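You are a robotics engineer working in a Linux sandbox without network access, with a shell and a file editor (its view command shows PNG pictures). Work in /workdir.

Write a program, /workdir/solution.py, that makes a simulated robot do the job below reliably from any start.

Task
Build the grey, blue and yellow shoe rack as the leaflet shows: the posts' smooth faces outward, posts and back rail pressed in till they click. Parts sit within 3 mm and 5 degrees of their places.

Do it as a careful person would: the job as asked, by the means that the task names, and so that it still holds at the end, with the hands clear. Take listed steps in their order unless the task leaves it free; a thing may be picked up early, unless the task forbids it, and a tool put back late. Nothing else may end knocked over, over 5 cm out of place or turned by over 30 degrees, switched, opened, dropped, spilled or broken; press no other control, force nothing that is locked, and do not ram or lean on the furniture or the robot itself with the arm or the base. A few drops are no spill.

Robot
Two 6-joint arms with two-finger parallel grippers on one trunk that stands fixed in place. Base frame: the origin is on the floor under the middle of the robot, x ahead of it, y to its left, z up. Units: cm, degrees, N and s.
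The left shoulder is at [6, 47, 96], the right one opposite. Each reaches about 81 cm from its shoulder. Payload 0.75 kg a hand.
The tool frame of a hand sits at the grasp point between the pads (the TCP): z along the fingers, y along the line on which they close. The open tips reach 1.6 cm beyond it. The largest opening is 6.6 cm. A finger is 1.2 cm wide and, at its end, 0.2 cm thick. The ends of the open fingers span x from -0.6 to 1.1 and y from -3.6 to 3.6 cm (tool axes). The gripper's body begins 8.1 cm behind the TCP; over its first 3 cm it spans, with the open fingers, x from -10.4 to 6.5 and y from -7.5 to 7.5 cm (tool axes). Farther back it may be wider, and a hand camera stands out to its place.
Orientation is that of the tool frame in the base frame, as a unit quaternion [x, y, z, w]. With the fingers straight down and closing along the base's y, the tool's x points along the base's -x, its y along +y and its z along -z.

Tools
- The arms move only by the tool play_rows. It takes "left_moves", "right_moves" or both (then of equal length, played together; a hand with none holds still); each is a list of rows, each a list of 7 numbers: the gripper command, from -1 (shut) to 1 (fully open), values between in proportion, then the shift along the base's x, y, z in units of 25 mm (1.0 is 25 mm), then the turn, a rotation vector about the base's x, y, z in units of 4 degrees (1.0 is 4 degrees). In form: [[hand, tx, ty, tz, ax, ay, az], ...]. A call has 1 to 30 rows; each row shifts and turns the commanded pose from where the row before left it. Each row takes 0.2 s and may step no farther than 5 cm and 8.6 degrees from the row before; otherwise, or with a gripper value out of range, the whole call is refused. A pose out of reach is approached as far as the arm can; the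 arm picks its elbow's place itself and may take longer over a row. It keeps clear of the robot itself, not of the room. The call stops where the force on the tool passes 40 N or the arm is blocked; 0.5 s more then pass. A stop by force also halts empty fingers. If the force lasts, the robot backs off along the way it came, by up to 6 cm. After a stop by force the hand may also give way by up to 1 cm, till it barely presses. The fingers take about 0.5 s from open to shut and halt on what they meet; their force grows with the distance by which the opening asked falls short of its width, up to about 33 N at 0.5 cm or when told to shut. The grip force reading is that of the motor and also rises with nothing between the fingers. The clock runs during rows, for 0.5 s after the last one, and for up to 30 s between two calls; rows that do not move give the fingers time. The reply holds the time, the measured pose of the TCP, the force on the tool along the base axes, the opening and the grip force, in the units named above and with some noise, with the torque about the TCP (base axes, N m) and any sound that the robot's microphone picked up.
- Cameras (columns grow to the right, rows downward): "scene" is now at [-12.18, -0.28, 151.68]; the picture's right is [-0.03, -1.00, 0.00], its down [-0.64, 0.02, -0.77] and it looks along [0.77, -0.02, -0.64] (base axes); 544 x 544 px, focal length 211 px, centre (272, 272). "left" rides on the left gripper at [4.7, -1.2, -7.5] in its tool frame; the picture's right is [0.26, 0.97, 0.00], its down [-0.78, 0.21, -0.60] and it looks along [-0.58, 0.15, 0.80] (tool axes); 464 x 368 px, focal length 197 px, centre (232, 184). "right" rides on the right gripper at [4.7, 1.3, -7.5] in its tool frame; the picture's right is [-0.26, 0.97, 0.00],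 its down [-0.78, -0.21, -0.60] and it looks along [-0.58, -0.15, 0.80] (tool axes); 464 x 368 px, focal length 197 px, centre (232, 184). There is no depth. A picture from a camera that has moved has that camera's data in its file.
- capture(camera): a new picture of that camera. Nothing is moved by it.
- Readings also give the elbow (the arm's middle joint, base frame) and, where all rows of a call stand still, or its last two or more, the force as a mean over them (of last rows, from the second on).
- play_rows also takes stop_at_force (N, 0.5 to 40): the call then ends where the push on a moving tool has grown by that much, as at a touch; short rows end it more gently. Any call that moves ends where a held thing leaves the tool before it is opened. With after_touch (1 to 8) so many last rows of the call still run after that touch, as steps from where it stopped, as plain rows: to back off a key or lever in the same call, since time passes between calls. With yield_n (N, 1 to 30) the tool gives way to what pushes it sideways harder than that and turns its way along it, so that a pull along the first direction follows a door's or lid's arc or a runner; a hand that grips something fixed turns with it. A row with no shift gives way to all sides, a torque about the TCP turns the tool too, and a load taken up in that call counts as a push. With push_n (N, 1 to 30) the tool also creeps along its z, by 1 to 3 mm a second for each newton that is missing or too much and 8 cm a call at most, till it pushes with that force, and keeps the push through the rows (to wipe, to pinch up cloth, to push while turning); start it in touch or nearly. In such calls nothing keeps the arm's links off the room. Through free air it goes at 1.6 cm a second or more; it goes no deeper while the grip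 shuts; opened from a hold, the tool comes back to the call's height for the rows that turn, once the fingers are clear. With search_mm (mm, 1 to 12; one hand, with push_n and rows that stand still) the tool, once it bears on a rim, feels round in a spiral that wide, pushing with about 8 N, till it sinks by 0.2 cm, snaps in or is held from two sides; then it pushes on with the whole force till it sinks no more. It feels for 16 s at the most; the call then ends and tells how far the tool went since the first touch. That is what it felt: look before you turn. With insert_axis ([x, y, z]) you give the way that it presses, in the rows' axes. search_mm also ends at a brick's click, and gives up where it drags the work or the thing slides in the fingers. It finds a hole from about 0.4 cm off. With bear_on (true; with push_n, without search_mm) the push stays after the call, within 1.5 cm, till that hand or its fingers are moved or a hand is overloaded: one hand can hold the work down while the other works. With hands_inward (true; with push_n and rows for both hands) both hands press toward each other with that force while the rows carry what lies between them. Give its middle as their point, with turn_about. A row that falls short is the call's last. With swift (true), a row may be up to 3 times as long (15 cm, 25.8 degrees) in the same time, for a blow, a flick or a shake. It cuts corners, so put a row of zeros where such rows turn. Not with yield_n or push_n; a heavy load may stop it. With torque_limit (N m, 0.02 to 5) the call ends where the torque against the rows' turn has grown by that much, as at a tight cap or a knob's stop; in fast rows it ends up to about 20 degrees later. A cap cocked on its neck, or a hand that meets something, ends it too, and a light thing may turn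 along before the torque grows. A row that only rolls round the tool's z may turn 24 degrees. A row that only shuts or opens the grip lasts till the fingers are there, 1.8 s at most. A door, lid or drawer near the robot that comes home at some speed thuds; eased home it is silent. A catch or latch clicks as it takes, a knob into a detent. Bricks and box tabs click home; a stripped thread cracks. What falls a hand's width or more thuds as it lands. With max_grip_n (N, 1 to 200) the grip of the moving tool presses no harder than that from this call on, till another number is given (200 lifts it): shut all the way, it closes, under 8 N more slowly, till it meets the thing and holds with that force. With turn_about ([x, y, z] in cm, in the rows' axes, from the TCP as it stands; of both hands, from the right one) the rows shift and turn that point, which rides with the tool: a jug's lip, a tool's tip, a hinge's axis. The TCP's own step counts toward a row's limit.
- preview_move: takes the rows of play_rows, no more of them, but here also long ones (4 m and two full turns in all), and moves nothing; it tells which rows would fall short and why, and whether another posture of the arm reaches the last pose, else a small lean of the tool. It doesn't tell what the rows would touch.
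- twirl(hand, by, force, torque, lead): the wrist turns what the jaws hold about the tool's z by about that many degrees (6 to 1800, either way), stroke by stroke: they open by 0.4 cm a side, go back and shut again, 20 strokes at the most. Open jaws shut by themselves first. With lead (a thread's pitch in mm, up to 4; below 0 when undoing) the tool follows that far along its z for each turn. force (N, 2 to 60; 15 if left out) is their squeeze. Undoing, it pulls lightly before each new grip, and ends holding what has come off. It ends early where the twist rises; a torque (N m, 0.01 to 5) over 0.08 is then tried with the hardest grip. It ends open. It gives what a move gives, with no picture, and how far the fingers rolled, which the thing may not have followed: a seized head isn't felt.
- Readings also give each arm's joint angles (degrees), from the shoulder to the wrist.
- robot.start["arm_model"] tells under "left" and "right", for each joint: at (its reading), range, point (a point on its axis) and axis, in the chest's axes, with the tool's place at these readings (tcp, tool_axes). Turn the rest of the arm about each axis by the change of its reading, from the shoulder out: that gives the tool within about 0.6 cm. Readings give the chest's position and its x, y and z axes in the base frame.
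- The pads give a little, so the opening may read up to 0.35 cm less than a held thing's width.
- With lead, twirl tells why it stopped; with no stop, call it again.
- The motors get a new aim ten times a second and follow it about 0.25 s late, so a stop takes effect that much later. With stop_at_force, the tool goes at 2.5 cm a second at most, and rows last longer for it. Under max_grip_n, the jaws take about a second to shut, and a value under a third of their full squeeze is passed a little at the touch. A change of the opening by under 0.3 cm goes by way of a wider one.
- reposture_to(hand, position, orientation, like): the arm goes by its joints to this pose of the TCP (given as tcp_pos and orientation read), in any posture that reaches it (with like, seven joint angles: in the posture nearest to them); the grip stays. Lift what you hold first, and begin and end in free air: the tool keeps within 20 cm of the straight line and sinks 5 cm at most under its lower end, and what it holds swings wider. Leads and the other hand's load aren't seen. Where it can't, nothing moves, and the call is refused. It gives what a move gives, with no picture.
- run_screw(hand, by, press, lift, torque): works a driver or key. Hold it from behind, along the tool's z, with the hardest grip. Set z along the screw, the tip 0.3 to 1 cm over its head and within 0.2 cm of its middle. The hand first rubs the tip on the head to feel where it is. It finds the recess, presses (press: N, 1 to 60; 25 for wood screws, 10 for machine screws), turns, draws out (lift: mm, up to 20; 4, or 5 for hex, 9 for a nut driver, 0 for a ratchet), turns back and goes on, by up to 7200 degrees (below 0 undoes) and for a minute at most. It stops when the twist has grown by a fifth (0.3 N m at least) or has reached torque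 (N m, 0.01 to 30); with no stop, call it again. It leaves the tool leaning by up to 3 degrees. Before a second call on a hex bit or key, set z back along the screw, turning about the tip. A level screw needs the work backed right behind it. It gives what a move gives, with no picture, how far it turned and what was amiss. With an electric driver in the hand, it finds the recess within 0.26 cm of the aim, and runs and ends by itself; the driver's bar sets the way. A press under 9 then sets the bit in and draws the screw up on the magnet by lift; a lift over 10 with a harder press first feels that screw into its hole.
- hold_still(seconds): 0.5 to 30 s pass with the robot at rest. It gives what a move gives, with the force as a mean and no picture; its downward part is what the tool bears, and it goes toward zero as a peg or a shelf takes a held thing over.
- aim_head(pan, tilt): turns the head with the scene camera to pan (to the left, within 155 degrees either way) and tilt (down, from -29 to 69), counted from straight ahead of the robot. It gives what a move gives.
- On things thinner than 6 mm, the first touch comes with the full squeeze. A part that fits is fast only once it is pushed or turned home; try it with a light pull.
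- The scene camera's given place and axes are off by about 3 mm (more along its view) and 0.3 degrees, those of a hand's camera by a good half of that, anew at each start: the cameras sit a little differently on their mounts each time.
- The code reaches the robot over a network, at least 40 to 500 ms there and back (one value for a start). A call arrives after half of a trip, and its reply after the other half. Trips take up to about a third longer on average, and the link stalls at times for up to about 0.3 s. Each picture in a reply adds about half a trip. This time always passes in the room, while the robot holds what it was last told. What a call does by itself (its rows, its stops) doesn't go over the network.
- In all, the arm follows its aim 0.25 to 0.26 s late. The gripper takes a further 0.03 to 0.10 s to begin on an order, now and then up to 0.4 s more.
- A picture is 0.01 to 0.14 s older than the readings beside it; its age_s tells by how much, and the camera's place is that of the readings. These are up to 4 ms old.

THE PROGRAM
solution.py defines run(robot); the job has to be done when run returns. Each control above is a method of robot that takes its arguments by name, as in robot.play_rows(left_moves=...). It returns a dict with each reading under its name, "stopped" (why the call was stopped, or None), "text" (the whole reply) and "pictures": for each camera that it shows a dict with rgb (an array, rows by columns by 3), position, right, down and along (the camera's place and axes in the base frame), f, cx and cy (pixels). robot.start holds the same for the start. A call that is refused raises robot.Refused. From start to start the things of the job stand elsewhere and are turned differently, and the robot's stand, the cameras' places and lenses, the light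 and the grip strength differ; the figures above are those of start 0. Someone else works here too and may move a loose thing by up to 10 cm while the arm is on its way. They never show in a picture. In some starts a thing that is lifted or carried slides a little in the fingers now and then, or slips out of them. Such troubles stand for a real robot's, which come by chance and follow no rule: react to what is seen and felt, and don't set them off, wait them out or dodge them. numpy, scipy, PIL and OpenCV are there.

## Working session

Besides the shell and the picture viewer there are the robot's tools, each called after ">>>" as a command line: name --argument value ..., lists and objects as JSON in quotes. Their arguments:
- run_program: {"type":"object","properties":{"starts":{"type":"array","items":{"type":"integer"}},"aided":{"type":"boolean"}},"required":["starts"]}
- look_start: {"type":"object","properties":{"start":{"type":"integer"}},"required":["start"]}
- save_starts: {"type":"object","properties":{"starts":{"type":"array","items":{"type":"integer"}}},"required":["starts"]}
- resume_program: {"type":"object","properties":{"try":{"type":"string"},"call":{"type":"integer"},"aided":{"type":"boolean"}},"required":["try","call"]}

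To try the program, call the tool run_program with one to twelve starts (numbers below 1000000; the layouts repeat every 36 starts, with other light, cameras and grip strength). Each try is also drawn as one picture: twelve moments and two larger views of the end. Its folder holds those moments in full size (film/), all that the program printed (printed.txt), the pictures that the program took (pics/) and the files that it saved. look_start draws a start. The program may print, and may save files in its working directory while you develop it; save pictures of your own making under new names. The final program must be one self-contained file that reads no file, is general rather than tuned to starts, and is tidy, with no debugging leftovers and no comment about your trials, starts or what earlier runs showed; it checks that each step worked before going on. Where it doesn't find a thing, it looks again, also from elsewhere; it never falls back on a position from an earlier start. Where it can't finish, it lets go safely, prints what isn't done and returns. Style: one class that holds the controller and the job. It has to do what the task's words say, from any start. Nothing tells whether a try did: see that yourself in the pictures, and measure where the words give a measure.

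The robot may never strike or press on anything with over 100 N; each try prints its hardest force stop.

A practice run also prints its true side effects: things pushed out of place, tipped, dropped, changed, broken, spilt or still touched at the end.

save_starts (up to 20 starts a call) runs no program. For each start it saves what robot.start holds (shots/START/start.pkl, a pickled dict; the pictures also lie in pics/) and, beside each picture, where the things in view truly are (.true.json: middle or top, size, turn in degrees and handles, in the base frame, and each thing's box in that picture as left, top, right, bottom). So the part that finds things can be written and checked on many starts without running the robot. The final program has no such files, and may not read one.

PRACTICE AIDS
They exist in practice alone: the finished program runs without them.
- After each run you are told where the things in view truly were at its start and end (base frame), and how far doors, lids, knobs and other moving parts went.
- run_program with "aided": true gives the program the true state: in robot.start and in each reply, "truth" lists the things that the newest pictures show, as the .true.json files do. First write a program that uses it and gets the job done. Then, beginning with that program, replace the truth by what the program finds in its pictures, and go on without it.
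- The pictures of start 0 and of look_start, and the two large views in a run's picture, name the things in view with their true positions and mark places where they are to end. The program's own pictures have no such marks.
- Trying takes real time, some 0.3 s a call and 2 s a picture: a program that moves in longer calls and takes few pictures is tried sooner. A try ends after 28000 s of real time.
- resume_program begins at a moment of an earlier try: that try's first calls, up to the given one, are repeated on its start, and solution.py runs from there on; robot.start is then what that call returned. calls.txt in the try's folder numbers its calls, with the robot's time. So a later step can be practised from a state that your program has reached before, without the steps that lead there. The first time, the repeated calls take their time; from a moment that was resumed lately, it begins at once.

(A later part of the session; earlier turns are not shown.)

```bash
cd /workdir && cat src/h_fit.py src/i_survey.py
```

```text
    # ------------------------------------------------------------ fitting parts

    def watch(self, part, below, points, final):
        """With the free hand look at a held part, and the shelf below it, from a new side; keep off its way to the final pose."""
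        arm, eye = part.parent, other(part.parent.name)
        before = unit(points.mean(0) - self.pose(self.eyes[eye])[:3, 3])
        keep_off = [whole_arm(arm.name, final @ inv(part.T), arm.width)]
        for _ in range(3):
            try:
                self.travel(eye, self.viewpoint(eye, points, [part.name, below.name], 17, before, keep_off))
                break
            except Trouble:
                before = None
                if not part.known:
                    raise
        self.confirm(eye, below, part)

    def push(self, hand, T, force, step):
        """Go toward a pose while pressing down. Tells whether a click was heard."""
        self.slide(hand, T, step, push_n=force, insert_axis=[0, 0, -1])
        return 'snap' in (self.reply.get('heard') or '')

    def draw_in(self, part, place, entry):
        """Draw a leaning part over the shelf till a peg drops in, then right it and press. Tells whether it clicked."""
        arm, way, hole = part.parent, place[:3, :3] @ entry.way, apply(place, entry.tip + PEG * EZ)
        tip = lambda: apply(self.pose(part), entry.tip)
        landing = min(tip()[2], hole[2] + 0.1)
        for _ in range(5):
            rest = (hole + 0.8 * way - tip()) * (1, 1, 0)
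            if self.push(arm.name, moved(arm.T, rest * min(1, 0.5 / norm(rest))), 3, 0.1):
                return True
            self.log('  stroke', place[:3, :3].T @ (tip() - hole))
            if tip()[2] < landing - 0.3 or rest @ way < 0.35:
                break
        if tip()[2] > landing - 0.15:
            return False
        for force in (3, 8):
            pivot = np.r_[tip()[:2], hole[2]]
            if self.push(arm.name, moved(arm.T, 0.05 * way, gap(self.pose(part), place)[1], pivot), force, 0.35):
                return True
            if self.push(arm.name, arm.T, force + 2, 1):
                return True
            self.log('  upright', place[:3, :3].T @ (tip() - hole))
            if not hole[2] - PEG - 0.3 < tip()[2] < hole[2] - 0.5:
                break
        return False

    def press_in(self, part, below, site, entry):
        """Land a held part, leaning, just short of its holes and draw it in; try again till it clicks."""
        arm = part.parent
        hand, eye, bias = arm.name, other(arm.name), np.zeros(3)
        place = lambda: self.pose(below) @ site
        aim = lambda height: frame(-bias) @ place() @ leant(entry, height) @ inv(part.T)
        watch = lambda: self.watch(part, below, apply(place(), KINDS[part.kind].telling), place())
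        self.park(eye)
        self.travel(hand, aim(2.0))
        self.unsettle(part, 0.7)
        watch()
        for attempt in range(9):
            self.slide(hand, aim(0.9))
            if attempt % 3 == 0:
                watch()
            else:
                self.confirm(eye, below, part)
            self.settle(hand, aim(0.4), 0.15, 2, apply(part.T, entry.tip))
            self.slide(hand, aim(-0.15), 0.2)
            miss = (apply(self.pose(part), entry.tip) - apply(place() @ leant(entry, 0), entry.tip)) * (1, 1, 0)
            self.log('landed', attempt, place()[:3, :3].T @ miss)
            bias = bias + 0.5 * miss
            if norm(miss) < 0.35:
                if self.draw_in(part, place(), entry):
                    return
                self.unsettle(below, 0.8)
                self.slide(hand, moved(arm.T, (place()[2, 3] + 0.9 - apply(self.pose(part), entry.tip)[2]) * EZ), 0.5)
                self.unsettle(part, 0.7)
                self.confirm(eye, below, part)
        raise Trouble(f'the {part.name} does not go in')

    def goals_at(self, part, place):
        """The poses that a hand must be able to give a part, for each way of fitting it at a place."""
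        if part.kind == 'shelf':
            return [[place, frame(3 * EZ) @ place]]
        return [[place, place @ leant(entry, 0.5)] for entry in KINDS[part.kind].entries]

    def mount(self, parts, sites, below):
        """Click one of some like parts in at one of the free sites of a shelf: whichever is in hand, or easiest."""
        parts = [part for part in parts if self.holder(part)] or [part for part in parts if not part.fitted]
        sites = [site for site in sites if not any(thing.fitted and thing.parent is below and norm(gap(thing.T, site)[0]) < 2
                                                   for thing in self.things.values())]
        for most in (0, 3):
            choices = [(self.plan_grips(part, self.goals_at(part, self.pose(below) @ site), most=most), part, site) for part in parts for site in sites]
            choices = [choice for choice in choices if choice[0]]
            if choices:
                break
        _, part, site = min(choices, key=lambda choice: choice[0].cost, default=(None, parts[0], sites[0]))
        goals = self.goals_at(part, self.pose(below) @ site)
        hand = self.fetch(part, goals)
        self.press_in(part, below, site, KINDS[part.kind].entries[self.goal_costs(part, goals).argmin()])
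        self.put(part, below, site, spread(0.02, 0.1))
        part.fitted = True
        self.let_go(hand)
        self.unsettle(below, 1)
        self.look(other(hand), below, part)

    def lay_shelf(self, shelf, below):
        """Rest a shelf on the posts' tabs and circle it about till it drops over them."""
        place = lambda x, y, z: self.pose(below) @ frame((x, y, POST + THICK + z))
        tabs = np.array([(11.4, 11.9, 0), (-11.4, 11.9, 0), (12.1, -5.5, 0), (-12.1, -5.5, 0)])
        seated = lambda: np.all(np.abs(apply(inv(place(0, 0, 0)) @ self.pose(shelf), tabs) - tabs) < (0.5, 0.5, 0.45))
        hand = self.fetch(shelf, self.goals_at(shelf, place(0, 0, 0)))
        eye, aim = other(hand), lambda *shift: place(*shift) @ inv(shelf.T)
        watch = lambda: self.watch(shelf, below, apply(place(0, 0, -1), tabs), place(0, 0, 0))
        self.park(eye)
        self.travel(hand, aim(0, 0, 4))
        self.unsettle(shelf, 1)
        watch()
        for attempt in range(6):
            self.settle(hand, aim(0, 0, 2.3), 0.15, 2, shelf.T[:3, 3])
            self.unsettle(shelf, 0.3)
            watch()
            self.settle(hand, aim(0, 0, 1.8), 0.15, 2, shelf.T[:3, 3])
            self.slide(hand, aim(0, 0, 1.2), 0.2)
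            steps = np.linspace(0, np.pi, 28)[1:]
            spiral = [aim(r * np.cos(6 * a), r * np.sin(6 * a), 1.2) for a, r in zip(steps, 0.55 * np.sqrt(np.abs(np.sin(steps))))]
            self.follow(hand, joints_for(hand, np.array(spiral)), push_n=2, insert_axis=[0, 0, -1])
            self.unsettle(shelf, 0.6)
            self.unsettle(below, 0.4)
            self.confirm(eye, below, shelf)
            self.log('spiral', apply(inv(place(0, 0, 0)) @ self.pose(shelf), tabs)[:, 2], (inv(place(0, 0, 0)) @ self.pose(shelf))[:2, 3])
            if seated():
                break
            self.lift(hand, place(0, 0, 2.3)[2, 3] - self.pose(shelf)[2, 3])
        else:
            raise Trouble(f'the {shelf.name} does not drop over the tabs')
        self.attach(shelf, below)
        self.let_go(hand)
        self.loosen(shelf, spread(0.2, 0.7))
        self.unsettle(below, 0.5)
        self.look(eye, below, shelf)
        self.log('released', apply(inv(place(0, 0, 0)) @ self.pose(shelf), tabs)[:, 2], (inv(place(0, 0, 0)) @ self.pose(shelf))[:2, 3])
        if not seated():
            raise Trouble(f'the {shelf.name} has not stayed in its place')
        self.put(shelf, below, frame((0, 0, POST + THICK)), spread(0.05, 0.15))
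        shelf.fitted = True

    # ------------------------------------------------------------ the first look round

    def fit(self, views, thing, T, cov):
        """Fit a thing to several pictures at once, near a pose. Gives the pose, and how well it explains them."""
        pivot = apply(T, thing.middle)
        sights = [Rec(view=view, body=thing, T=T, expected=T, pivot=pivot) for view in views]
        levers = [lever(frame(view.T[:3, 3]), np.zeros(3), pivot) for view in views]
        own = [H @ view.doubt @ H.T + spread(0.08, 0.15) for H, view in zip(levers, views)]
        cov = np.kron(np.ones((len(views), len(views))), cov) + block_diag(*own)
        search(sights, cov, self.rng)
        refine(sights, cov)
        counts = np.array([s.count for s in sights])
        total = max(counts.sum(), 20)
        return Rec(T=sights[counts.argmax()].T, support=counts @ [s.support for s in sights] / total, sights=sights,
                   painted=sum(s.painted for s in sights) / total, holes=sum(s.holes for s in sights))

    def anchor(self, view):
        """Tie the newest picture to the board, so that it can be used later on."""
        self.cast_screens(view)
        view.on_board, view.doubt = inv(self.board.T) @ view.T, self.doubt(view.eye, self.board, view.T[:3, 3])
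        return view

    def renew(self, views):
        """Bring earlier pictures in line with what is known now."""
        for view in views:
            view.T = self.board.T @ view.on_board
            view.screens.update(self.solids(SIDES))

    def learn_grey(self, view, T):
        """Take the camera's idea of grey from the top of the grey shelf at pose T."""
        points = apply(T, [(x, y, 0) for x in range(-7, 8) for y in range(-7, 8)])
        points = points[in_sight(view, points, ['grey shelf'])]
        if len(points) > 40:
            view.eye.grey = np.median(lookup(view.rgb, pixels(view, apply(inv(view.T), points))), 0).astype(np.float32)
            view.eye.taught = True
            paint(view, view.eye.grey)

    def find_board(self, view):
        """The board is found by the two shelves that stand at its ends."""
        blue, yellow = (biggest_patch(view, colour, TABLE + 14, (20, -80), (85, 80)) for colour in ('blue', 'yellow'))
        yaw = np.degrees(np.arctan2(yellow[0] - blue[0], blue[1] - yellow[1]))
        middle = upright(*(blue + yellow)[:2] / 2, TABLE + 0.9, yaw) @ frame((4, 0, 0))
        self.put(self.board, None, middle, spread((2.5, 2.5, 0.05), (0.05, 0.05, 3)))
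        standing = [self.board, self.things['blue shelf'], self.things['yellow shelf']]
        if min(s.support for s in self.sight(view, standing)) < 0.55:
            raise Trouble('the board is not to be seen')
        for thing in standing:
            thing.known = True

    def find_base(self, view):
        """Find the grey shelf on the board in a picture of the head."""
        centre = self.board.T[:2, 3]
        middle = biggest_patch(view, 'grey', self.board.T[2, 3] + THICK, centre - (19, 22), centre + (19, 22))
        self.learn_grey(self.anchor(view), frame(middle))
        cov = spread((1.5, 1.5, 0.03), (0.03, 0.03, 7))
        best = max((self.fit([view], self.base, upright(*middle, yaw), cov) for yaw in range(0, 180, 15)), key=lambda fit: fit.support)
        if best.support < 0.55:
            raise Trouble('the grey shelf is not to be seen')
        self.rest(self.base, best.T, spread((0.4, 0.4, 0.05), (0.05, 0.05, 1.5)))
        self.orient_base([view])

    def orient_base(self, views):
        """Tell the grey shelf's back from its other sides by the holes."""
        self.renew(views)
        T, cov = self.pose(self.base), spread((0.3, 0.3, 0.05), (0.05, 0.05, 1))
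        fits = [self.fit(views, self.base, T @ upright(0, 0, 0, yaw), cov) for yaw in (0, 90, 180, 270)]
        self.log('orient', *['%.2f/%.2f' % (fit.support, fit.holes[0] / max(fit.holes[1], 1)) for fit in fits])
        best = max(fits, key=lambda fit: fit.support + fit.holes[0] / max(fit.holes[1], 1))
        if best is not fits[0]:
            self.rest(self.base, best.T, cov)

    def view_of(self, hand, spot, near=26.0, steep=0.8):
        """A hand's picture of the table round a spot, from a new side, with the camera's pose fixed by known things."""
        points = spot + np.array([(x, y, 0) for x in (-10, 0, 10) for y in (-10, 0, 10)]) * (near / 26) ** 2
        before = unit(spot - self.pose(self.eyes[hand])[:3, 3])
        self.travel(hand, self.viewpoint(hand, points, ['grey shelf', 'board'], near, 0.7 * before, steep=steep))
        view = self.snap(hand)
        if not view.eye.taught:
            self.learn_grey(view, self.pose(self.base))
        self.sight(view, self.landmarks(view, []) + [self.board])
        return self.anchor(view)

    def overview(self):
        """Move the arms out of the head's view and find the board and the grey shelf."""
        for hand, arm in self.arms.items():
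            self.slide(hand, moved(arm.T, max(111 - arm.T[2, 3], 1) * EZ), 3)
        for hand in SIDES:
            self.park(hand)
        for pan, tilt in ((0, 50), (12, 42), (-12, 58)):
            self.take_in(self.robot.aim_head(pan=pan, tilt=tilt))
            try:
                view = self.snap('scene')
                self.find_board(view)
                self.find_base(view)
                return view
            except Trouble as trouble:
                last = trouble
        raise last

    def survey(self):
        """Find every part: in its holder, or wherever it lies."""
        views = [self.overview()]
        self.unseen = TABLE + 17
        spots = {'left': ((-4, 4), (-4, 22), (-4, -10)), 'right': ((-4, -4), (-6, -26), (-6, -26), (18, -25), (0, -54))}
        for hand in SIDES:
            views += [self.view_of(hand, apply(self.board.T, (x, y, 2))) for x, y in spots[hand]]
            self.park(hand)
        self.orient_base(views)
        missing = lambda: [thing for thing in self.things.values() if not thing.known]
        for thing in missing() + missing():
            if not thing.known:
                self.renew(views)
                T = self.pose(thing)
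                fit = self.fit(self.clearest(views, thing, T, 4), thing, T, spread(0.15, 1))
                thing.known = fit.support > 0.55
                self.log('holder', thing.name, '%.2f' % fit.support)
        for thing in sorted(missing(), key=lambda thing: thing.colour == 'grey'):
            self.find(thing, views)
        self.unseen = TABLE
        return views
```

```bash
cd /workdir && cat src/j_find.py src/k_base.py
```

```text
    # ------------------------------------------------------------ finding loose parts

    def top_shelf(self):
        shelves = [thing for thing in self.things.values() if thing.kind == 'shelf' and (thing.fitted or thing is self.base)]
        return max(shelves, key=lambda shelf: self.pose(shelf)[2, 3])

    def evidence(self, view, colour):
        """Per pixel, how much speaks for (to 1) or against (to -1) an unknown part of that colour."""
        kit = np.maximum.reduce([view.colours[name] for name in ('grey', 'blue', 'yellow')])
        value = 1.3 * view.colours[colour] + 0.7 * kit - 1
        (alike, unlike), shelf = np.zeros((2, *value.shape), np.uint8), self.top_shelf()
        for thing in self.things.values():
            if thing.known:
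                (alike if thing.colour == colour else unlike)[silhouette(view, thing.shape, self.pose(thing)) > 0] = 1
        value[cv2.dilate(alike, np.ones((5, 5))) > 0] = 0
        # Against its own colour, on the table or on a shelf, a part shows only by its shading.
        shade = cv2.GaussianBlur(view.image[..., 1], (0, 0), 1) + 0.02
        odd = lambda level: 1.6 * cv2.dilate(ramp(np.abs(shade / level - 1), 0.04, 0.09), np.ones((3, 3))) * view.colours[colour] - 0.6
        if colour == 'grey':
            level = cv2.medianBlur((240 * cv2.dilate(shade, np.ones((9, 9)))).astype(np.uint8), 41) / np.float32(240)
            bare = (cv2.dilate(alike, np.ones((5, 5))) == 0) & (cv2.erode(unlike, np.ones((3, 3))) == 0)
            value[bare] = np.minimum(value, odd(np.maximum(level - 0.04, shade)))[bare]
            value = np.minimum(value, 1 - cv2.dilate(view.colours['blue'], np.ones((5, 5))))
        if colour == shelf.colour:
            top = silhouette(view, mesh([block(-11.6, 11.6, -11.8, 11.8, -0.1, 0)]), self.pose(shelf))
            for thing in self.things.values():
                if thing.known and thing.colour == colour and thing is not shelf:
                    top &= 1 - cv2.dilate(silhouette(view, thing.shape, self.pose(thing)), np.ones((5, 5)))
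            top = cv2.erode(top, np.ones((3, 3))) * view.free > 0
            if top.any():
                value[top] = odd(np.median(shade[top]))[top]
        return cv2.dilate(value, np.ones((2, 2) if view.eye.parent is None else (3, 3))) * view.free

    def unexplained(self, views, thing, shunned):
        """Lines above the table along which something of a thing's colour lies that isn't known, the surest first."""
        self.renew(views)
        height = max(17, int(self.pose(self.top_shelf())[2, 3] - TABLE) + 6)
        grid = np.mgrid[-27:42, -84:48, 0:height].transpose(1, 2, 3, 0)
        points, volume = apply(self.board.T, grid.reshape(-1, 3)), np.full(grid.shape[:3], -0.5)
        values = []
        for view in views:
            X = apply(inv(view.T), points)
            uv = pixels(view, X).reshape(len(grid), -1, 2)
            values.append((lookup(self.evidence(view, thing.colour), uv) * inside(view, uv, 1)).reshape(-1) * (X[:, 2] > 5))
        some = np.flatnonzero((sum(np.maximum(value, 0) for value in values) > 0.8) & (points[:, 0] > 22))
        if len(some):
            some = some[clearance(points[some, None], 0, joined([self.keep_out(), *shunned, *self.solids(SIDES).values()]), 1) > -0.4]
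        some = some[np.argsort(-sum(value[some] for value in values))[:4000]]
        if not len(some):
            return []
        values = np.array([value[some] * in_sight(view, points[some]) for view, value in zip(views, values)])
        volume.flat[some] = np.maximum((values + np.minimum(values, 0)).sum(0) / (np.abs(values).sum(0) + 1), -0.5)
        volume, lines = gaussian_filter(volume, 0.5), []
        for slopes in ((0, 12), (30, 50), (72, 85)):
            middle, way, score = best_line(volume, KINDS[thing.kind].length, slopes, self.rng)
            across = unit(np.cross(way, np.cross(EZ + 0.01 * EX, way)))
            lines.append((score, self.board.T @ frame(grid[0, 0, 0] + middle, np.column_stack([across, np.cross(way, across), way]))))
        lines.sort(key=lambda line: -line[0])
        self.log('lines', *['%.2f' % line[0] for line in lines])
        return [spine for score, spine in lines if score > max(0.25, 0.7 * lines[0][0])]

    def clearest(self, views, thing, T, count):
        """The views that show most of a thing at a pose."""
        points = apply(T, thing.shape.V[::7])
        merits = [in_sight(view, points, [thing.name]).mean() ** 2 / max(norm(view.T[:3, 3] - points.mean(0)), 22) for view in views]
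        return [views[k] for k in np.argsort(merits)[::-1][:count]]

    def turned_fits(self, views, thing, spines, flips=(0, 180)):
        """Fits of a long part that lies along the z axis of a spine: either end first, and rolled every way. Best first."""
        back, fits = inv(KINDS[thing.kind].spine), []
        views = self.clearest(views, thing, spines[0] @ back, 4)
        along = lambda T, cov: np.kron(np.eye(2), T[:3, :3]) @ cov @ np.kron(np.eye(2), T[:3, :3].T)
        for spine in spines:
            poses = [spine @ frame(rotation=rot((flip, 0, 0)) @ rot((0, 0, roll))) @ back for flip in flips for roll in range(0, 360, 45)]
            fits += [self.fit(views[:3], thing, T, along(spine, spread((1.0, 0.7, 1.0), (5, 6, 14)))) for T in poses]
        for count, size in ((8, 0.5), (6, 0.25)):
            fits = sorted(fits, key=lambda fit: -fit.support)[:count]
            fits = [self.fit(views, thing, fit.T, along(fit.T @ inv(back), spread(size, (7 * size, 7 * size, 20 * size)))) for fit in fits]
        for fit in fits:
            ribs, weight = sum(ribs_agree(s.view, thing, s.T) for s in fit.sights) if thing.kind != 'rail' else (0, 0)
            ribs /= max(weight, 0.3)
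            fit.merit = fit.support + 0.12 * np.sign(ribs) * ramp(abs(ribs), 0.008, 0.025) - 0.5 * (1 - ramp(fit.painted, 0.1, 0.5))
        distinct = []
        for fit in sorted(fits, key=lambda fit: -fit.merit):
            if all(norm(gap(fit.T, better.T)[1]) > 25 for better in distinct):
                distinct.append(fit)
        return distinct

    def view_near(self, spot, near):
        """A picture of a spot by an empty hand, the nearer one if it can."""
        for hand in sorted(SIDES, key=lambda hand: norm(shoulder(hand) - spot)):
            if not self.arms[hand].held:
                try:
                    if abs(spot[1] - self.arms[other(hand)].T[1, 3]) < 30:
                        self.park(other(hand))
                    return [self.view_of(hand, spot, near)]
                except Trouble:
                    continue
        return []

    def find(self, thing, views):
        """Find a loose post or rail by its colour, and fit it to close pictures. Adds the pictures to the views."""
        last, shunned, tried = self.centre(thing), [], []
        grid = [apply(self.board.T, (x, y, 2)) for x in (-12, 4, 20) for y in (-54, -34, -16, 4, 26)]
        spots = [last, last] + sorted(grid, key=lambda spot: norm(spot - last))
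        while spots and len(tried) < 10:
            spines = self.unexplained(views, thing, shunned) if len(views) > 1 else []
            if not spines:
                self.log('nothing', thing.name)
                views += self.view_near(spots.pop(0), 26)
                continue
            spot = spines[0][:3, 3]
            before = sum(norm(spot - earlier) < 5 for earlier in tried)
            tried.append(spot)
            views += self.view_near(spot, 20) + self.view_near(spot, 20)
            spines = [spine for spine in self.unexplained(views, thing, shunned) if norm(spine[:3, 3] - spot) < 9]
            if not spines:
                self.log('vanished', thing.name, spot)
                continue
            best, *rivals = self.turned_fits(views, thing, spines)
            self.log('found', thing.name, apply(inv(self.board.T), spot), *['%.2f/%.2f/%.1f' % (f.support, f.merit, f.painted) for f in [best, *rivals[:2]]])
            if min(best.support, best.merit) > 0.66 - 0.04 * before and all(best.merit - fit.merit > 0.07 - 0.035 * before for fit in rivals):
                self.rest(thing, best.T, spread(0.25, 2.5))
                return
            if before >= 2:
                shunned.append(boxes((-3, 3, -3, 3, -8, 8), spines[0]))
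        raise Trouble(f'the {thing.name} is not to be found')

    # ------------------------------------------------------------ placing the grey shelf

    def base_course(self):
        """Poses by way of which the grey shelf gets to where both arms can build on it; none if it is there already."""
        now, on_board = self.pose(self.base), self.board.T
        home = on_board @ upright(-4, np.clip(-on_board[1, 3], -3, 3), THICK, 90)
        turn, course = gap(now, home)[1], [now]
        if norm(turn) > 11:
            # Only midway between the holders do its corners pass them.
            pivot = apply(on_board, (-4 - np.clip(on_board[0, 3] - 49, 0, 4), 0.3, THICK))
            centred = frame(pivot, now[:3, :3])
            course += [centred] * int(np.any(np.abs(pivot - now[:3, 3]) > (2.5, 1.3, 1)))
            course += [moved(centred, turn=turn * k) for k in np.linspace(0, 1, int(norm(turn) / 15) + 2)[1:]]
        return course[1:] + [home] * int(norm(gap(course[-1], home)[0]) > 2)

    def in_the_way(self):
        """The loose parts that the grey shelf would meet on its course, or that the rack would later make hard to get at."""
        poses = [self.pose(self.base), *self.base_course()]
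        slabs = [carried(between(A, B, k), self.base.solid) for A, B in zip(poses, poses[1:]) for k in (0, 0.3, 0.7, 1)]
        found = []
        for thing in self.things.values():
            if thing.known and thing.name in HOLDERS and norm(gap(inv(self.board.T) @ self.pose(thing), HOLDERS[thing.name])[0]) > 1.5:
                spheres = beads(carried(self.pose(thing), thing.solid))
                room = lambda solid: clearance(spheres[None, :, :3], spheres[:, 3], solid, 6)[0]
                if self.holder(thing) or slabs and room(joined(slabs)) < 1.2 or thing.colour != 'grey' and room(carried(poses[-1], self.base.solid)) < 5:
                    found.append(thing)
        return sorted(found, key=lambda thing: not self.holder(thing))

    def set_aside(self, thing):
        """Lay a loose part down on the bare table beyond the board's right end, where it is easy to take again."""
        count, spine, spheres = 1500, KINDS[thing.kind].spine[:3, :3], beads(thing.solid, 0.55)
        faces = spin(2, 180 * self.rng.integers(2, size=count) + (90 if thing.kind == 'rail' else 0))
        resting = spin(2, self.rng.uniform(0, 360, count)) @ rot((0, 90, 0)) @ faces
        # It may be let go a little askew, and settles by itself.
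        askew = self.rng.normal(size=(count, 2))
        spots = apply(self.board.T, self.rng.uniform((-8, -74, 0), (16, -52, 0), (count, 3)))
        resting, poses = (frame(spots, R @ spine.T) @ frame(-thing.middle) for R in (resting, resting @ spin(2, 20 * askew[:, 0]) @ spin(0, 8 * askew[:, 1])))
        for T in (resting, poses):
            T[:, 2, 3] += TABLE - apply(T, thing.shape.V)[..., 2].min(1)
        others = joined(self.solids([thing.name, *SIDES]).values())
        free = np.flatnonzero(clearance(apply(poses, spheres[:, :3]), spheres[:, 3], others, 5) > 4.5)
        hand = self.fetch(thing, [[frame(1.5 * EZ) @ T] for T in resting[free[:16]]])
        tools, riders = poses[free] @ inv(thing.T), self.riders(hand)
        rise = TABLE - (apply(tools, riders[:, :3])[..., 2] - riders[:, 3]).min(1)
        tools[:, 2, 3] += np.clip(rise, 0, 1.5)
        cost = self.tool_costs(hand, thing, [frame(0.5 * EZ), frame(4 * EZ)], tools, np.full(len(free), grips_of(thing.kind).width[thing.grip]))
        cost += norm(askew[free]) + rise
        cost = {k: cost[k] + self.pick_costs(hand, thing, 0, resting[free[k]])[0].min() for k in np.argsort(cost)[:20]}
        k = min(cost, key=cost.get)
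        if not np.isfinite(cost[k]):
            raise Trouble(f'there is no spot for the {thing.name}')
        self.travel(hand, frame(4 * EZ) @ tools[k])
        self.slide(hand, frame(0.3 * EZ) @ tools[k], 0.5, stop_at_force=10)
        self.rest(thing, resting[free[k]], spread(0.5, 6))
        self.let_go(hand)
        self.confirm(hand, thing)

    def fingertips(self, hand, count=400, lean=45):
        """Random ways to hold the shut hand, tips down, with the lowest point at the origin; and the hand's spheres in each."""
        R = Rotation.from_rotvec(self.rng.uniform(-lean, lean, (count, 3)) * (1, 1, 0), degrees=True).as_matrix() @ np.diag([-1.0, 1, -1])
        R, spheres = R @ spin(2, self.rng.uniform(0, 360, count)), hand_spheres(hand, 0.0)
        points, radii = apply(frame(rotation=R), spheres[:, :3]), spheres[:, 3]
        lowest = (points[..., 2] - radii).argmin(1)
        tips = points[np.arange(count), lowest] - np.outer(radii[lowest], EZ)
        points = points - tips[:, None]
        keep = (points[..., 2] - radii)[:, spheres[:, 2] < -3].min(1) > 1.8
        return frame(-tips, R)[keep], points[keep], radii

    def drag(self, thing, points, shifts):
        """Press the shut fingertips on one of some points on top of a resting thing, and draw it along by the first shift that can be made."""
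        T = self.pose(thing)
        for count, lean, give, shift in [(*effort, shift) for effort in ((400, 45, 0), (4000, 70, 0.5)) for shift in shifts]:
            way, choices = [frame(step) @ T for step in (3 * EZ, 0.4 * EZ, shift + 0.4 * EZ, shift + 3 * EZ)], []
            for hand in SIDES:
                tools = (frame(np.array(points)[:, None]) @ self.fingertips(hand, count, lean)[0]).reshape(-1, 4, 4)
                cost = self.tool_costs(hand, thing, way, inv(T) @ tools, np.full(len(tools), -OPENING), give) + 3 * (1 + tools[:, 2, 2])
                cost += 0.15 * norm(np.cross(backed(tools, -1.6)[:, :3, 3] - self.centre(thing), unit(shift)))
                choices.append((cost.min(), hand, inv(T) @ tools[cost.argmin()]))
            cost, hand, tool = min(choices, key=lambda choice: choice[0])
            if np.isfinite(cost):
                break
        else:
            raise Trouble(f'the {thing.name} lies where no hand can move it')
        self.log('drag', hand, thing.name, shift, (T @ tool)[:3, 2])
        self.park(other(hand))
        self.set_grip(hand, 0)
        self.travel(hand, frame(3 * EZ) @ T @ tool)
        self.confirm(hand, thing)
        self.slide(hand, frame(0.3 * EZ) @ self.pose(thing) @ tool, 0.7, stop_at_force=12)
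        self.push(hand, self.arms[hand].T, 4, 1)
        start = self.arms[hand].T
        self.push(hand, moved(start, shift), 4, 0.6)
        self.rest(thing, moved(self.pose(thing), gap(start, self.arms[hand].T)[0] * (0.85, 0.85, 0)), spread(0.03, 0.03))
        self.lift(hand, 6)
        self.unsettle(thing, 3)
        self.confirm(hand, thing)
        self.log('dragged', *gap(T, self.pose(thing)))

    def coax(self, thing):
        """Drag a part that can't be gripped where it lies toward where it can."""
        T, spheres = self.pose(thing), beads(thing.solid, 0.38)
        points, solid = apply(T, spheres[:, :3]), self.obstacles([thing.name, *SIDES])
        room = lambda shift: clearance((points + shift + 0.4 * EZ)[None], spheres[:, 3], solid)[0]
        shifts = [length * rot((0, 0, angle)) @ EX for length in (4, 8, 12) for angle in range(0, 360, 30)]
        shifts = [shift for shift in shifts if all(room(k * shift) > min(room(0), 0.2) - 0.15 for k in (0.2, 0.4, 0.7, 1))]
        costs = [min(self.pick_costs(hand, thing, 1, frame(shift) @ T)[0].min() for hand in SIDES) + norm(shift) / 6 for shift in shifts]
        tops = [points[np.argmax(points[:, 2] - 3 * norm((points - spot)[:, :2]))] + 0.38 * EZ
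                for spot in apply(T @ KINDS[thing.kind].spine, np.outer((-5, -2.5, 0, 2.5, 5), EZ))]
        self.drag(thing, tops, [shifts[k] for k in np.argsort(costs) if np.isfinite(costs[k])])

    def bearings(self, poses, edge, offsets):
        """For each hand, tool poses by which the shut fingertips come to bear on opposite edges of the grey shelf, go with it
        through the poses and leave it; None if the arms can't."""
        options = {}
        for hand, k, along in zip(SIDES, (edge, edge + 2), offsets):
            side, (tools, points, radii) = upright(0, 0, 0, 90 * k), self.fingertips(hand)
            above = np.maximum(points[..., 2] + 0.55 - THICK, 0)
            out = np.where(above < radii, np.sqrt(np.abs(radii ** 2 - above ** 2)) - points[..., 0], -np.inf).max(1)
            tools = side @ frame(np.outer((DEEP if k % 2 else WIDE) + out - 0.45, EX) + (0, along, 0.55 - THICK)) @ tools
            beside = lambda pose, rise: pose @ frame(1.5 * side[:3, 0] + rise * EZ)
            way = [beside(poses[0], 4), beside(poses[0], 0), *poses, beside(poses[-1], 0), beside(poses[-1], 4)]
            cost = self.tool_costs(hand, self.base, way, tools, np.full(len(tools), -OPENING)) + 3 * (1 + tools[:, 2, 2])
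            options[hand] = [np.array(way) @ tools[i] for i in np.argsort(cost)[:8] if np.isfinite(cost[i])]
            if not options[hand]:
                return None
        for i, k in sorted(np.ndindex(len(options['left']), len(options['right'])), key=sum):
            left, right = options['left'][i], options['right'][k]
            if all(room_for('left', joints_for('left', A[None]), hand_spheres('left', 0.0), whole_arm('right', B, 0.0))[0] > 2 for A, B in zip(left, right)):
                return {'left': left, 'right': right}
        return None

    def turn_base(self, ends):
        """Turn the grey shelf between the fingertips of both hands, to the first of the poses that they can get it to."""
        now = self.pose(self.base)
        for end in ends:
            shift, turn = gap(now, end)
            poses = [moved(now, shift * min(3 * k, 1), turn * k) for k in np.linspace(0, 1, 7)]
            offsets = np.sign(turn[2]) * np.array([(6.5, 6.5), (3.5, 3.5), (9, 9), (0, 9), (9, 0)])
            ways = next(filter(None, (self.bearings(poses, edge, pair) for pair in offsets for edge in range(4))), None)
            if ways:
                break
        else:
            raise Trouble('the grey shelf cannot be taken between the hands')
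        self.log('shove', shift, turn[2], {hand: (way[2][:3, 3], way[2][:3, 2]) for hand, way in ways.items()})
        self.park('right')
        for hand, way in ways.items():
            self.set_grip(hand, 0)
            self.travel(hand, way[0])
        for hand in ways:
            self.confirm(hand, self.base)
        if norm(gap(now, self.pose(self.base))[0]) > 1.5:
            return
        ways = {hand: self.pose(self.base) @ inv(now) @ way for hand, way in ways.items()}
        for hand, way in ways.items():
            self.settle(hand, way[0], tries=1)
            self.slide(hand, way[1], 1, stop_at_force=12)
            self.settle(hand, way[1], 0.2, 1)
        counts, rows = [3] + [int(norm(turn) / 18) + 1] * 6 + [2, 3], {}
        for hand, way in ways.items():
            path = [between(A, B, (k + 1) / count) for A, B, count in zip(way[1:], way[2:], counts) for k in range(count)]
            rows[hand] = self.rows_along(hand, joints_for(hand, np.array(path)))
        longest = max(map(len, rows.values()))
        stopped = self.play({hand: some + some[-1:] * (longest - len(some)) for hand, some in rows.items()})
        self.rest(self.base, between(now, end, 0.5 if stopped else 1), spread((1.2, 1.2, 0.03), (0.03, 0.03, 15 if stopped else 6)))
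        self.confirm('scene', self.base)
        self.unsettle(self.base, 1)
        self.confirm('left', self.base)
        self.log('shoved', *gap(end, self.pose(self.base)), stopped)

    def place_base(self):
        """Clear the way for the grey shelf, and slide and turn it to where the rack can be built."""
        for thing in self.in_the_way():
            if self.holder(thing) or self.can_pick(thing, 3, self.pose(thing)):
                self.set_aside(thing)
        for _ in range(14):
            now, course = self.pose(self.base), self.base_course()
            if not course:
                self.base.fitted = True
                return
            shift, turn = gap(now, course[0])
            if norm(turn) < 1 or len(course) == 1 and norm(shift) > 2:
                self.drag(self.base, [now[:3, 3] + k * unit(shift) * (1, 1, 0) for k in (0, 4)], [k * shift * (1, 1, 0) for k in (1, 0.5)])
            else:
                self.turn_base([pose for pose in course[4::-1] if norm(gap(course[0], pose)[0]) < 0.1])
        raise Trouble('the grey shelf does not get to its place')

    # ------------------------------------------------------------ the job as a whole

    def inspect(self, part):
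        """Find out how a part sits in the fingers: it may have slid, swung between the pads, or rolled."""
        arm, grips = part.parent, grips_of(part.kind)
        part.known, part.width = True, arm.width
        views = [self.view_of(other(arm.name), self.centre(part), 23) for _ in range(3)] + [self.anchor(self.snap(arm.name))]
        poses = [moved(self.pose(part), turn=swing * arm.T[:3, 1], about=arm.T[:3, 3]) for swing in range(-60, 61, 15)]
        if part.kind == 'shelf':
            best = max((self.fit(views, part, T, spread(1.5, 6)) for T in poses), key=lambda fit: fit.support)
        else:
            best = self.turned_fits(views, part, [T @ KINDS[part.kind].spine for T in [self.pose(part), *poses]], (0,))[0]
        self.log('inspect', best.support, *gap(self.pose(part), best.T))
        if best.support > 0.5:
            self.put(part, arm, inv(arm.T) @ best.T, spread(0.3, 2))
            off = part.T @ grips.T
            part.grip = np.argmin(norm(off[:, :3, 3]) + 3 * (1 - off[:, 2, 2]) + 9 * (1 - off[:, 1, 1]) + np.abs(grips.width - arm.width))

    def recover(self):
        """After a mishap get the hands clear, and find again whatever was lost."""
        for hand, arm in self.arms.items():
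            if room_for(hand, arm.q[None], self.riders(hand), self.obstacles([hand, arm.held and arm.held.name]))[0] < 1.5:
                if arm.held:
                    self.lift(hand, 3)
                else:
                    self.let_go(hand)
        for hand, arm in self.arms.items():
            if not arm.held:
                self.park(hand)
        self.unsettle(self.base, 1)
        if not self.base.known:
            self.find_base(self.snap('scene'))
        for thing in self.things.values():
            if not thing.known and self.holder(thing):
                self.inspect(thing)
            elif not thing.known:
                self.unseen = TABLE + 12
                try:
                    self.find(thing, [self.anchor(self.snap('scene'))])
                finally:
                    self.unseen = TABLE

    def persist(self, step, done, recover=True):
        """Take a step till it is done, recovering from what goes wrong on the way."""
        mishaps, shaken = 0, False
        while shaken or not done():
            try:
                if shaken:
                    self.recover()
                    shaken = False
                else:
                    step()
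            except (Trouble, self.robot.Refused) as trouble:
                self.log('TROUBLE', trouble)
                mishaps, shaken = mishaps + 1, recover
                if mishaps >= 10:
                    raise Trouble(str(trouble)) from trouble

    def build(self):
        """Build the rack in the leaflet's order."""
        self.persist(self.place_base, lambda: self.base.fitted)
        below = self.base
        for colour, above in (('grey', 'blue shelf'), ('blue', 'yellow shelf')):
            for kind, site in (('corner post', corner_site), ('side post', side_site)):
                posts = [self.things[f'{colour} {kind} {k}'] for k in (1, 2)]
                self.persist(lambda: self.mount(posts, [site(1), site(-1)], below), lambda: all(post.fitted for post in posts))
            shelf = self.things[above]
            self.persist(lambda: self.lay_shelf(shelf, below), lambda: shelf.fitted)
            below = shelf
        rail = self.things['yellow rail']
        self.persist(lambda: self.mount([rail], [frame((0, DEEP, 0))], below), lambda: rail.fitted)

    def review(self):
        """Look at the finished rack from both sides. Gives the parts that aren't seen to be in their places."""
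        parts = [thing for thing in self.things.values() if thing.fitted]
        points, seen = np.array([self.centre(part) for part in parts]), set()
        for hand in SIDES:
            self.park(hand)
        for near, hand in product((34, 48), SIDES):
            self.travel(hand, self.viewpoint(hand, points, [], near, 0.7 * unit(points.mean(0) - self.arms[hand].T[:3, 3]), steep=0.25))
            seen |= {s.body for s in self.look(hand, *parts) if s.count >= 15 and s.support >= 0.5}
        return [part.name for part in parts if part not in seen]

    def stand_clear(self):
        """Put down whatever is still held, and take the hands away."""
        for hand, arm in self.arms.items():
            for step in (lambda: arm.held and self.set_aside(arm.held), lambda: arm.held and self.lower(hand), lambda: self.park(hand)):
                with suppress(Trouble, self.robot.Refused):
                    step()

    def lower(self, hand):
        """Lower what a hand holds onto whatever is below it, and let go."""
        arm = self.arms[hand]
        part, spheres, solid = arm.held, self.riders(hand), self.obstacles([hand, arm.held.name])
        drops = np.arange(0, 60, 0.5)
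        room = room_for(hand, joints_for(hand, frame(np.outer(-drops, EZ)) @ arm.T), spheres, solid)
        self.slide(hand, moved(arm.T, -drops[np.argmax(room < 0.1)] * EZ), stop_at_force=10)
        self.attach(part, self.board)
        self.let_go(hand)

    def work(self):
        """Do the job, or as much of it as can be done."""
        try:
            self.persist(self.survey, lambda: self.unseen == TABLE, recover=False)
            self.build()
        except Trouble as trouble:
            left = [thing.name for thing in self.things.values() if not thing.fitted and thing is not self.board]
            print(f'Not finished, since {trouble}. Not in place: {", ".join(left)}.')
            self.stand_clear()
            return
        with suppress(Trouble, self.robot.Refused):
            unsure = self.review()
            print(f'The rack is built, but these are not seen in place: {", ".join(unsure)}.' if unsure else 'The rack is built.')
```

```bash
cd /workdir && cat dev/tail.py dev/x12.py dev/mk.sh dev/dry.py dev/dry2.sh dev/nt.sh
```

```text
# ================================================================ development aids
import pickle, time, os, traceback
np.set_printoptions(precision=2, suppress=True, linewidth=170)
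cv2.setNumThreads(1)
import sys, types
sys.modules['recmod'] = types.ModuleType('recmod'); sys.modules['recmod'].Rec = Rec; Rec.__module__ = 'recmod'
CENTRE = {'corner post': (-2.0, 0, 6.49), 'rail': (0, -1.85, 1.53), 'side post': (-0.38, 0, 6.49), 'shelf': (0, 0, -0.85)}
DOWN = np.diag([-1., 1, -1])


class Recorder:
    def __init__(s, robot):
        s.robot, s.start, s.calls, s.Refused = robot, robot.start, [], robot.Refused
        s.truth = {}; s.alltruth = []; s.note(robot.start)
    def note(s, r):
        if r.get('truth'):
            s.truth = r['truth']
            for t in s.truth:
                if 'centre' in t and not any(t['name'] == u['name'] and norm(np.subtract(t['centre'], u['centre'])) < .3 for u in s.alltruth): s.alltruth.append(t)
    def __getattr__(s, name):
        def call(**k):
            r = getattr(s.robot, name)(**k); s.note(r)
            s.calls.append((name, k, {a: ({c: {x: y for x, y in p.items() if x != 'rgb'} for c, p in b.items()} if a == 'pictures' else b) for a, b in r.items()}))
            return r
        return call


def extra(reply):
    return ' | '.join(l for l in reply['text'].split('\n') if not l.startswith(('left_', 'right_', 'chest', 'head pan', 'time_s', 'left joints', 'right joints')))


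def draw(v, items, sc=1, gam=0.8):
    im = (255 * (v.rgb[:, :, ::-1] / 255.) ** gam).astype(np.uint8)
    im[v.free < 0.5] //= 2
    im = cv2.resize(im, None, fx=sc, fy=sc, interpolation=cv2.INTER_CUBIC)
    for body, T, col in items:
        s = outline(v, body, T, 3 / sc); X, uv, n, _ = placed(v, T, s, np.zeros(3))
        p = np.round((uv[s.kind != 1] + 0.5) * sc - 0.5).astype(int); im[p[:, 1], p[:, 0]] = col
    return im


class Dev(ShoeRackJob):
    pics = deep = True
    def __init__(s, robot):
        s.seen = []; s.t0 = time.process_time(); s.view_items = None
        s.states = {}; s.n0 = 0
        if s.resume:
            s.robot, s.rng = Recorder(robot), np.random.default_rng(1); s.n0 = s.resume[1]
            s.load(pickle.load(open('/workdir/runs/%s/log.pkl' % s.resume[0], 'rb'))['states'][s.resume[1]]); s.reply = robot.start
        else: super().__init__(Recorder(robot))
    resume = None
    def state(s):
        keep = {k: v for k, v in vars(s).items() if k not in ('robot', 'rng', 'seen', 't0', 'view_items', 'states', 'n0', 'reply', 'log')}
        heavy = [(n, {k: vars(n).pop(k) for k in ('shape', 'solid', 'picture') if k in vars(n)}) for n in s.nodes]
        out = pickle.dumps(keep)
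        for n, h in heavy: vars(n).update(h)
        return out
    def load(s, state):
        vars(s).update(pickle.loads(state))
        for t in s.things.values():
            t.shape, t.solid = KINDS[t.kind].shape, KINDS[t.kind].solid
            vars(t).setdefault('failed_grips', np.zeros(0, int)); vars(t).setdefault('misses', 0)
    def mark(s, *a):
        s.states[s.n()] = s.state(); s.log('MARK', *a)
    def n(s): return len(s.robot.calls) + s.n0
    def sight(s, view, things, *a, **k):
        out = super().sight(view, things, *a, **k)
        arm = view.eye.parent
        s.seen.append(dict(n=s.n(), cam=view.eye.name.split()[0], T=view.T, post=s.pose(view.eye), mount=view.eye.mount, grey=view.eye.grey,
                           arms={h: (a.q, a.side, a.width, a.held and a.held.name) for h, a in s.arms.items()},
                           sights=[dict(name=x.body.name, T=x.T, expected=x.expected, pivot=x.pivot, info=x.info, pull=x.pull, support=x.support, count=x.count, holes=x.holes) for x in out]))
        if s.pics:
            items = [(x.body, x.T, (0, 0, 255) if x.support >= .55 else (255, 0, 255)) for x in out]
            s.view_items = items + (s.view_items[1] if s.view_items and s.view_items[0] is view else []); im = draw(view, s.view_items); s.view_items = (view, s.view_items)
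            os.makedirs('dbg', exist_ok=True); cv2.imwrite('dbg/%03d.jpg' % s.n(), im, [cv2.IMWRITE_JPEG_QUALITY, 92])
        return out
    def log(s, *a):
        with open('notes.txt', 'a') as f: print('[%d]' % s.n(), *a, file=f)
    def look(s, camera, *things):
        if s.deep: s.states[-s.n() - 1] = (camera, [t.name for t in things], s.state())
        out = super().look(camera, *things)
        s.log('look', camera, *['%s n%d s%.2f d%s' % (x.body.name, x.count, x.support, twist_to(x.expected, x.T, x.pivot).round(1).tolist()) for x in out])
        s.monitor()
        return out
    def monitor(s):
        tr = [t for t in s.robot.truth if 'centre' in t]; b = [t for t in tr if t['name'] == 'rack parts board']
        if not b: return
        off = np.r_[s.board.T[:2, 3] - b[0]['centre'][:2], s.board.T[2, 3] - 74.9]; last = vars(Dev).get('last') or {}; Dev.last = last
        mine = [(th, apply(s.pose(th), CENTRE[th.kind]) - off) for th in s.things.values() if th.kind != 'board']
        for t in tr:
            nm = t['name'].replace('back ', '').replace('rack ', ''); c = [(norm(c - t['centre']), th, c) for th, c in mine if th.name.startswith(nm)]
            if not c: continue
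            e, th, c = min(c, key=lambda x: x[0])
            if abs(e - last.get(th.name, 0)) > 1.2: last[th.name] = e; s.log('TRUTH', th.name, 'known' if th.known else 'lost', s.holder(th), 'off', (t['centre'] - c).round(1), 'tilt', t.get('tilt'))
    def verdict(s):
        tr = {}
        for name, k, r in s.robot.calls[-12:]:
            for t in r.get('truth') or []:
                if 'centre' in t: tr[t['name'], tuple(np.round(np.array(t['centre']) / 4))] = t
        g = [t for t in tr.values() if t['name'] == 'grey rack shelf']
        if not g: return
        B = upright(*g[0]['centre'], g[0]['yaw']) @ frame((0, 0, THICK / 2)); out = {}
        for th in s.things.values():
            if th.fitted and th is not s.base:
                z = {'grey': 0, 'blue': 1, 'yellow': 2}[th.colour] * (POST + THICK)
                site = frame() if th.kind == 'shelf' else min([corner_site(1), corner_site(-1), side_site(1), side_site(-1), frame((0, DEEP, 0))], key=lambda T: norm(T[:3, 3] - th.T[:3, 3]))
                c = apply(B @ frame((0, 0, z)) @ site, CENTRE[th.kind]); ts = [t for t in tr.values() if th.name.startswith(t['name'].replace('back ', '').replace('rack ', '')) and norm(c - t['centre']) < 5]
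                out[th.name] = '%.2f/%.2f/%s' % (norm((c - ts[-1]['centre'])[:2]), (ts[-1]['centre'] - c)[2], ts[-1].get('tilt')) if ts else '?'
        s.log('VERDICT', *out.values())
    def play(s, moves, **o):
        try: return super().play(moves, **o)
        finally:
            if extra(s.reply) or s.reply['stopped']: s.log('play', *moves, o, extra(s.reply)[:220])
    def take(s, thing, step):
        g = grips_of(thing.kind); T = s.pose(thing) @ step.tool
        s.log('take', step.hand, thing.name, g.T[step.grip][:3, 3].round(1), g.T[step.grip][:3, 2].round(1), g.width[step.grip], 'at', T[:3, 3].round(), T[:3, 2].round(1))
        try: super().take(thing, step)
        finally: s.log('  width', s.arms[step.hand].width)
    def mount(s, parts, *a): s.mark('mount', parts[0].name); s.dump(True); super().mount(parts, *a)
    def lay_shelf(s, shelf, *a): s.mark('lay', shelf.name); super().lay_shelf(shelf, *a)
    def place_base(s): s.mark('base'); super().place_base()
    def set_aside(s, t): s.mark('aside', t.name); super().set_aside(t)
    def press_in(s, part, *a): s.mark('press', part.name); super().press_in(part, *a)
    def travel(s, hand, T, *a):
        try: super().travel(hand, T, *a)
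        except Trouble as e:
            if 'no way' in str(e):
                arm = s.arms[hand]; sol = s.solids([hand, arm.held and arm.held.name]); sol['keep'] = s.keep_out(); sol['table'] = boxes([(25, 120, -110, 110, 0, s.unseen)]); sol['body'] = boxes([(-40, 22, -62, 62, 0, 84), (-40, -4, -18, 18, 84, 165)])
                for q in (arm.q, joints_for(hand, T)):
                    r = {n: room_for(hand, q[None], s.riders(hand), so)[0] for n, so in sol.items()}; s.log('   noway', links(hand, q).T[:3, 3].round(), q.round(), {n: round(float(v), 1) for n, v in r.items() if v < 2.5})
            raise
    def survey(s): super().survey(); s.errors()
    def recover(s): s.mark('recover'); super().recover()
    def snap(s, camera):
        v = super().snap(camera)
        if s.pics: os.makedirs('dbg', exist_ok=True); cv2.imwrite('dbg/%03d.png' % s.n(), v.rgb[:, :, ::-1].astype(np.uint8))
        return v
    def dump(s, quiet=False):
        pickle.dump(dict(calls=s.robot.calls, seen=s.seen, states=s.states, n0=s.n0, things={n: s.pose(t) for n, t in s.things.items()}), open('log.pkl', 'wb'))
        quiet or print('cpu %.0f s, %d calls, time %.0f' % (time.process_time() - s.t0, s.n(), s.reply['time_s']))
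    def errors(s):
        tr = s.robot.alltruth; b = [t for t in tr if t['name'] == 'rack parts board']
        if not b: return
        off = np.r_[s.board.T[:2, 3] - b[0]['centre'][:2], s.board.T[2, 3] - 74.9]
        for th in s.things.values():
            if th.kind in ('corner post', 'rail') and th.known and norm(th.T[:3, 3] - HOLDERS[th.name][:3, 3]) > .5:
                c = apply(s.pose(th), {'corner post': (-2.0, 0, 6.49), 'rail': (0, -1.85, 1.53)}[th.kind]) - off
                t = min([t for t in tr if t['name'].replace('back ', '') in th.name], key=lambda t: norm(c - t['centre']))
                s.log('ERR', th.name, '%.1f tilt %.0f/%d yaw %.0f/%d' % (norm(c - t['centre']), tilt_of(s.pose(th)), t['tilt'], yaw_of(s.pose(th)), t['yaw']))
    def keep(s, views, name='views.pkl'):
        out = [dict(rgb=v.rgb.astype(np.uint8), free=v.free > .5, eye=v.eye.name.split()[0], **{k: getattr(v, k) for k in ('T', 'f', 'centre', 'size', 'screens', 'on_board', 'doubt')}) for v in views]
        pickle.dump(dict(views=out, state=s.state(), truth=s.robot.alltruth), open(name, 'wb'))


def run(robot):
    job = Exp(robot)
    try:
        job.go()
    except Exception:
        job.log(traceback.format_exc()[-1500:]); print(traceback.format_exc().split('\n')[-2])
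    job.dump()
class Exp(Dev):
    def go(s):
        if s.resume: s.recover()
        s.work(); s.verdict()
#!/bin/bash
# mk.sh experiment-file : build a development solution.py
cd /workdir; cat src/*.py dev/tail.py "$@" > solution.py; python3 -c "import ast;ast.parse(open('solution.py').read())"
# kinematic dry run without vision
exec(open('/workdir/dev/plan.py').read().split("if __name__=='__main__':\n    t_=time.time(); exec(sys")[0])
os.chdir('/tmp/fake'); G['FRICTION']*=0
class Dry(Dev):
    pics=deep=False; verbose=False
    def look(s,c,*t): return []
    def log(s,*a):
        s.lines=getattr(s,'lines',[])+[(s.n(),a)]
        if s.verbose: print('   [%d]'%s.n(),*a,flush=True)
        if a[0]=='TROUBLE':
            for n,b in [l for l in s.lines if l[1][0] not in ('  width','landed','released')][-s.tail:]: print('   [%d]'%n,*b)
            print('   ',[f.name for f in traceback.extract_tb(a[1].__traceback__)]); raise KeyError(str(a[1]))
    tail=7
    def mark(s,*a): s.log('MARK',*a)
    def dump(s,*a): pass
    def set_grip(s,h,w,**o):
        s.fake.wid[h]=w if w else getattr(s,'expect',0); super().set_grip(h,w,**o)
    def take(s,th,st):
        s.expect=grips_of(th.kind).width[st.grip]; s.takes+=1
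        try: super().take(th,st)
        finally: s.expect=0
    def draw_in(s,part,place,entry): s.slide(part.parent.name,place@inv(part.T)); return True
    def follow(s,h,path,**o):
        r=super().follow(h,path,**o)
        if o.get('push_n')==2: s.slide(h,moved(s.arms[h].T,-1.2*EZ))
        return r
    def travel(s,*a):
        t0=time.time(); n=len(s.robot.calls); super().travel(*a); s.tt=getattr(s,'tt',[])+[(time.time()-t0,sum(len(v) for c in s.robot.calls[n:] for v in c[1].values()))]
    def plan_grips(s,th,*a,**k):
        p=super().plan_grips(th,*a,**k)
        if p and 'most' not in k: s.log('plan',show(s,th,p))
        return p
    def turn_base(s,c): s.shoves+=1; super().turn_base(c)
    def drag(s,*c): s.shoves+=10; super().drag(*c)
class F2(Fake):
    def play_rows(s,**k):
        r=super().play_rows(**k)
        for h in SIDES: r[h+'_width']=s.r[h+'_width']=s.wid[h]
        return r
def dry(j,verbose=False):
    d=Dry(F2(0)); d.fake=f=d.robot.robot; f.wid={h:6.6 for h in SIDES}; d.load(j.state()); d.verbose=verbose; d.takes=d.shoves=0; d.unseen=TABLE
    for h,a in d.arms.items():
        f.r[h+'_tcp_pos']=a.read[:3,3]; f.r[h+'_orientation']=Rot.from_matrix(a.read[:3,:3]).as_quat(); f.r[h+'_width']=6.6
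    for t in d.things.values(): t.misses=0
    return d
if __name__=='__main__':
    t_=time.time(); exec(sys.argv[1]); print('%.1f s'%(time.time()-t_))
#!/bin/bash
cd /workdir; (timeout 500 python3 dev/dry.py "NS=($1,); exec(open('/tmp/d.py').read())" > /tmp/o1 2>&1 &  timeout 500 python3 dev/dry.py "NS=($2,); exec(open('/tmp/d.py').read())" > /tmp/o2 2>&1; wait); cat /tmp/o1 /tmp/o2 | cut -c1-200
#!/bin/bash
# nt.sh run [from [to]] : notes without the routine lines; X= extra pattern to drop, ALL=1 keeps looks
for r in /workdir/runs/$1; do echo "== $(basename $r)"; sed -E 's/\{.*\}//; s/(force )?stops so far: [0-9]*, the hardest at [0-9]* N//; s/  */ /g' $r/notes.txt | awk -F'[][]' -v a=${2:-0} -v b=${3:-99999} '/^\[/{on=($2>=a&&$2<=b)} /^\[/&&on' | grep -v -E "play (left|right)?( right)? *\|? *$|${X:-zzz}" | ([ -n "$ALL" ] && cat || grep -v -E "\] (look|holder|lines|orient| stroke|stroke|upright|play)") | cut -c1-${W:-130}; done
```

```bash
cd /workdir && ls runs | grep 030; cat /tmp/d.py; for s in 0 1 4 14 12; do grep -E "MARK lay|spiral|released|TROUBLE|take .* shelf" runs/030*_$s/notes.txt 2>/dev/null | cut -c1-170 | head -24; echo; done
```

```text
030_start0
030_start1
030_start11
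030_start12
030_start14
030_start19
030_start2
030_start21
030_start4
030_start5
030_start7
030_start9
for n in NS:
    d=dry(state('026_start%d'%n)); t0=time.time(); r=''
    try: d.build()
    except KeyError as e: r='FAIL %s'%e
    print(n,r,'shoves',d.shoves,'takes',d.takes,'calls',d.n(),'%.0f s'%(time.time()-t0),'travel cpu sum %.0f max %.0f rows mean %.0f max %d'%(*(f(d.tt,0)[i] for i,f in ((0,np.sum),(0,np.max),(1,np.mean),(1,np.max))),),flush=True)
```

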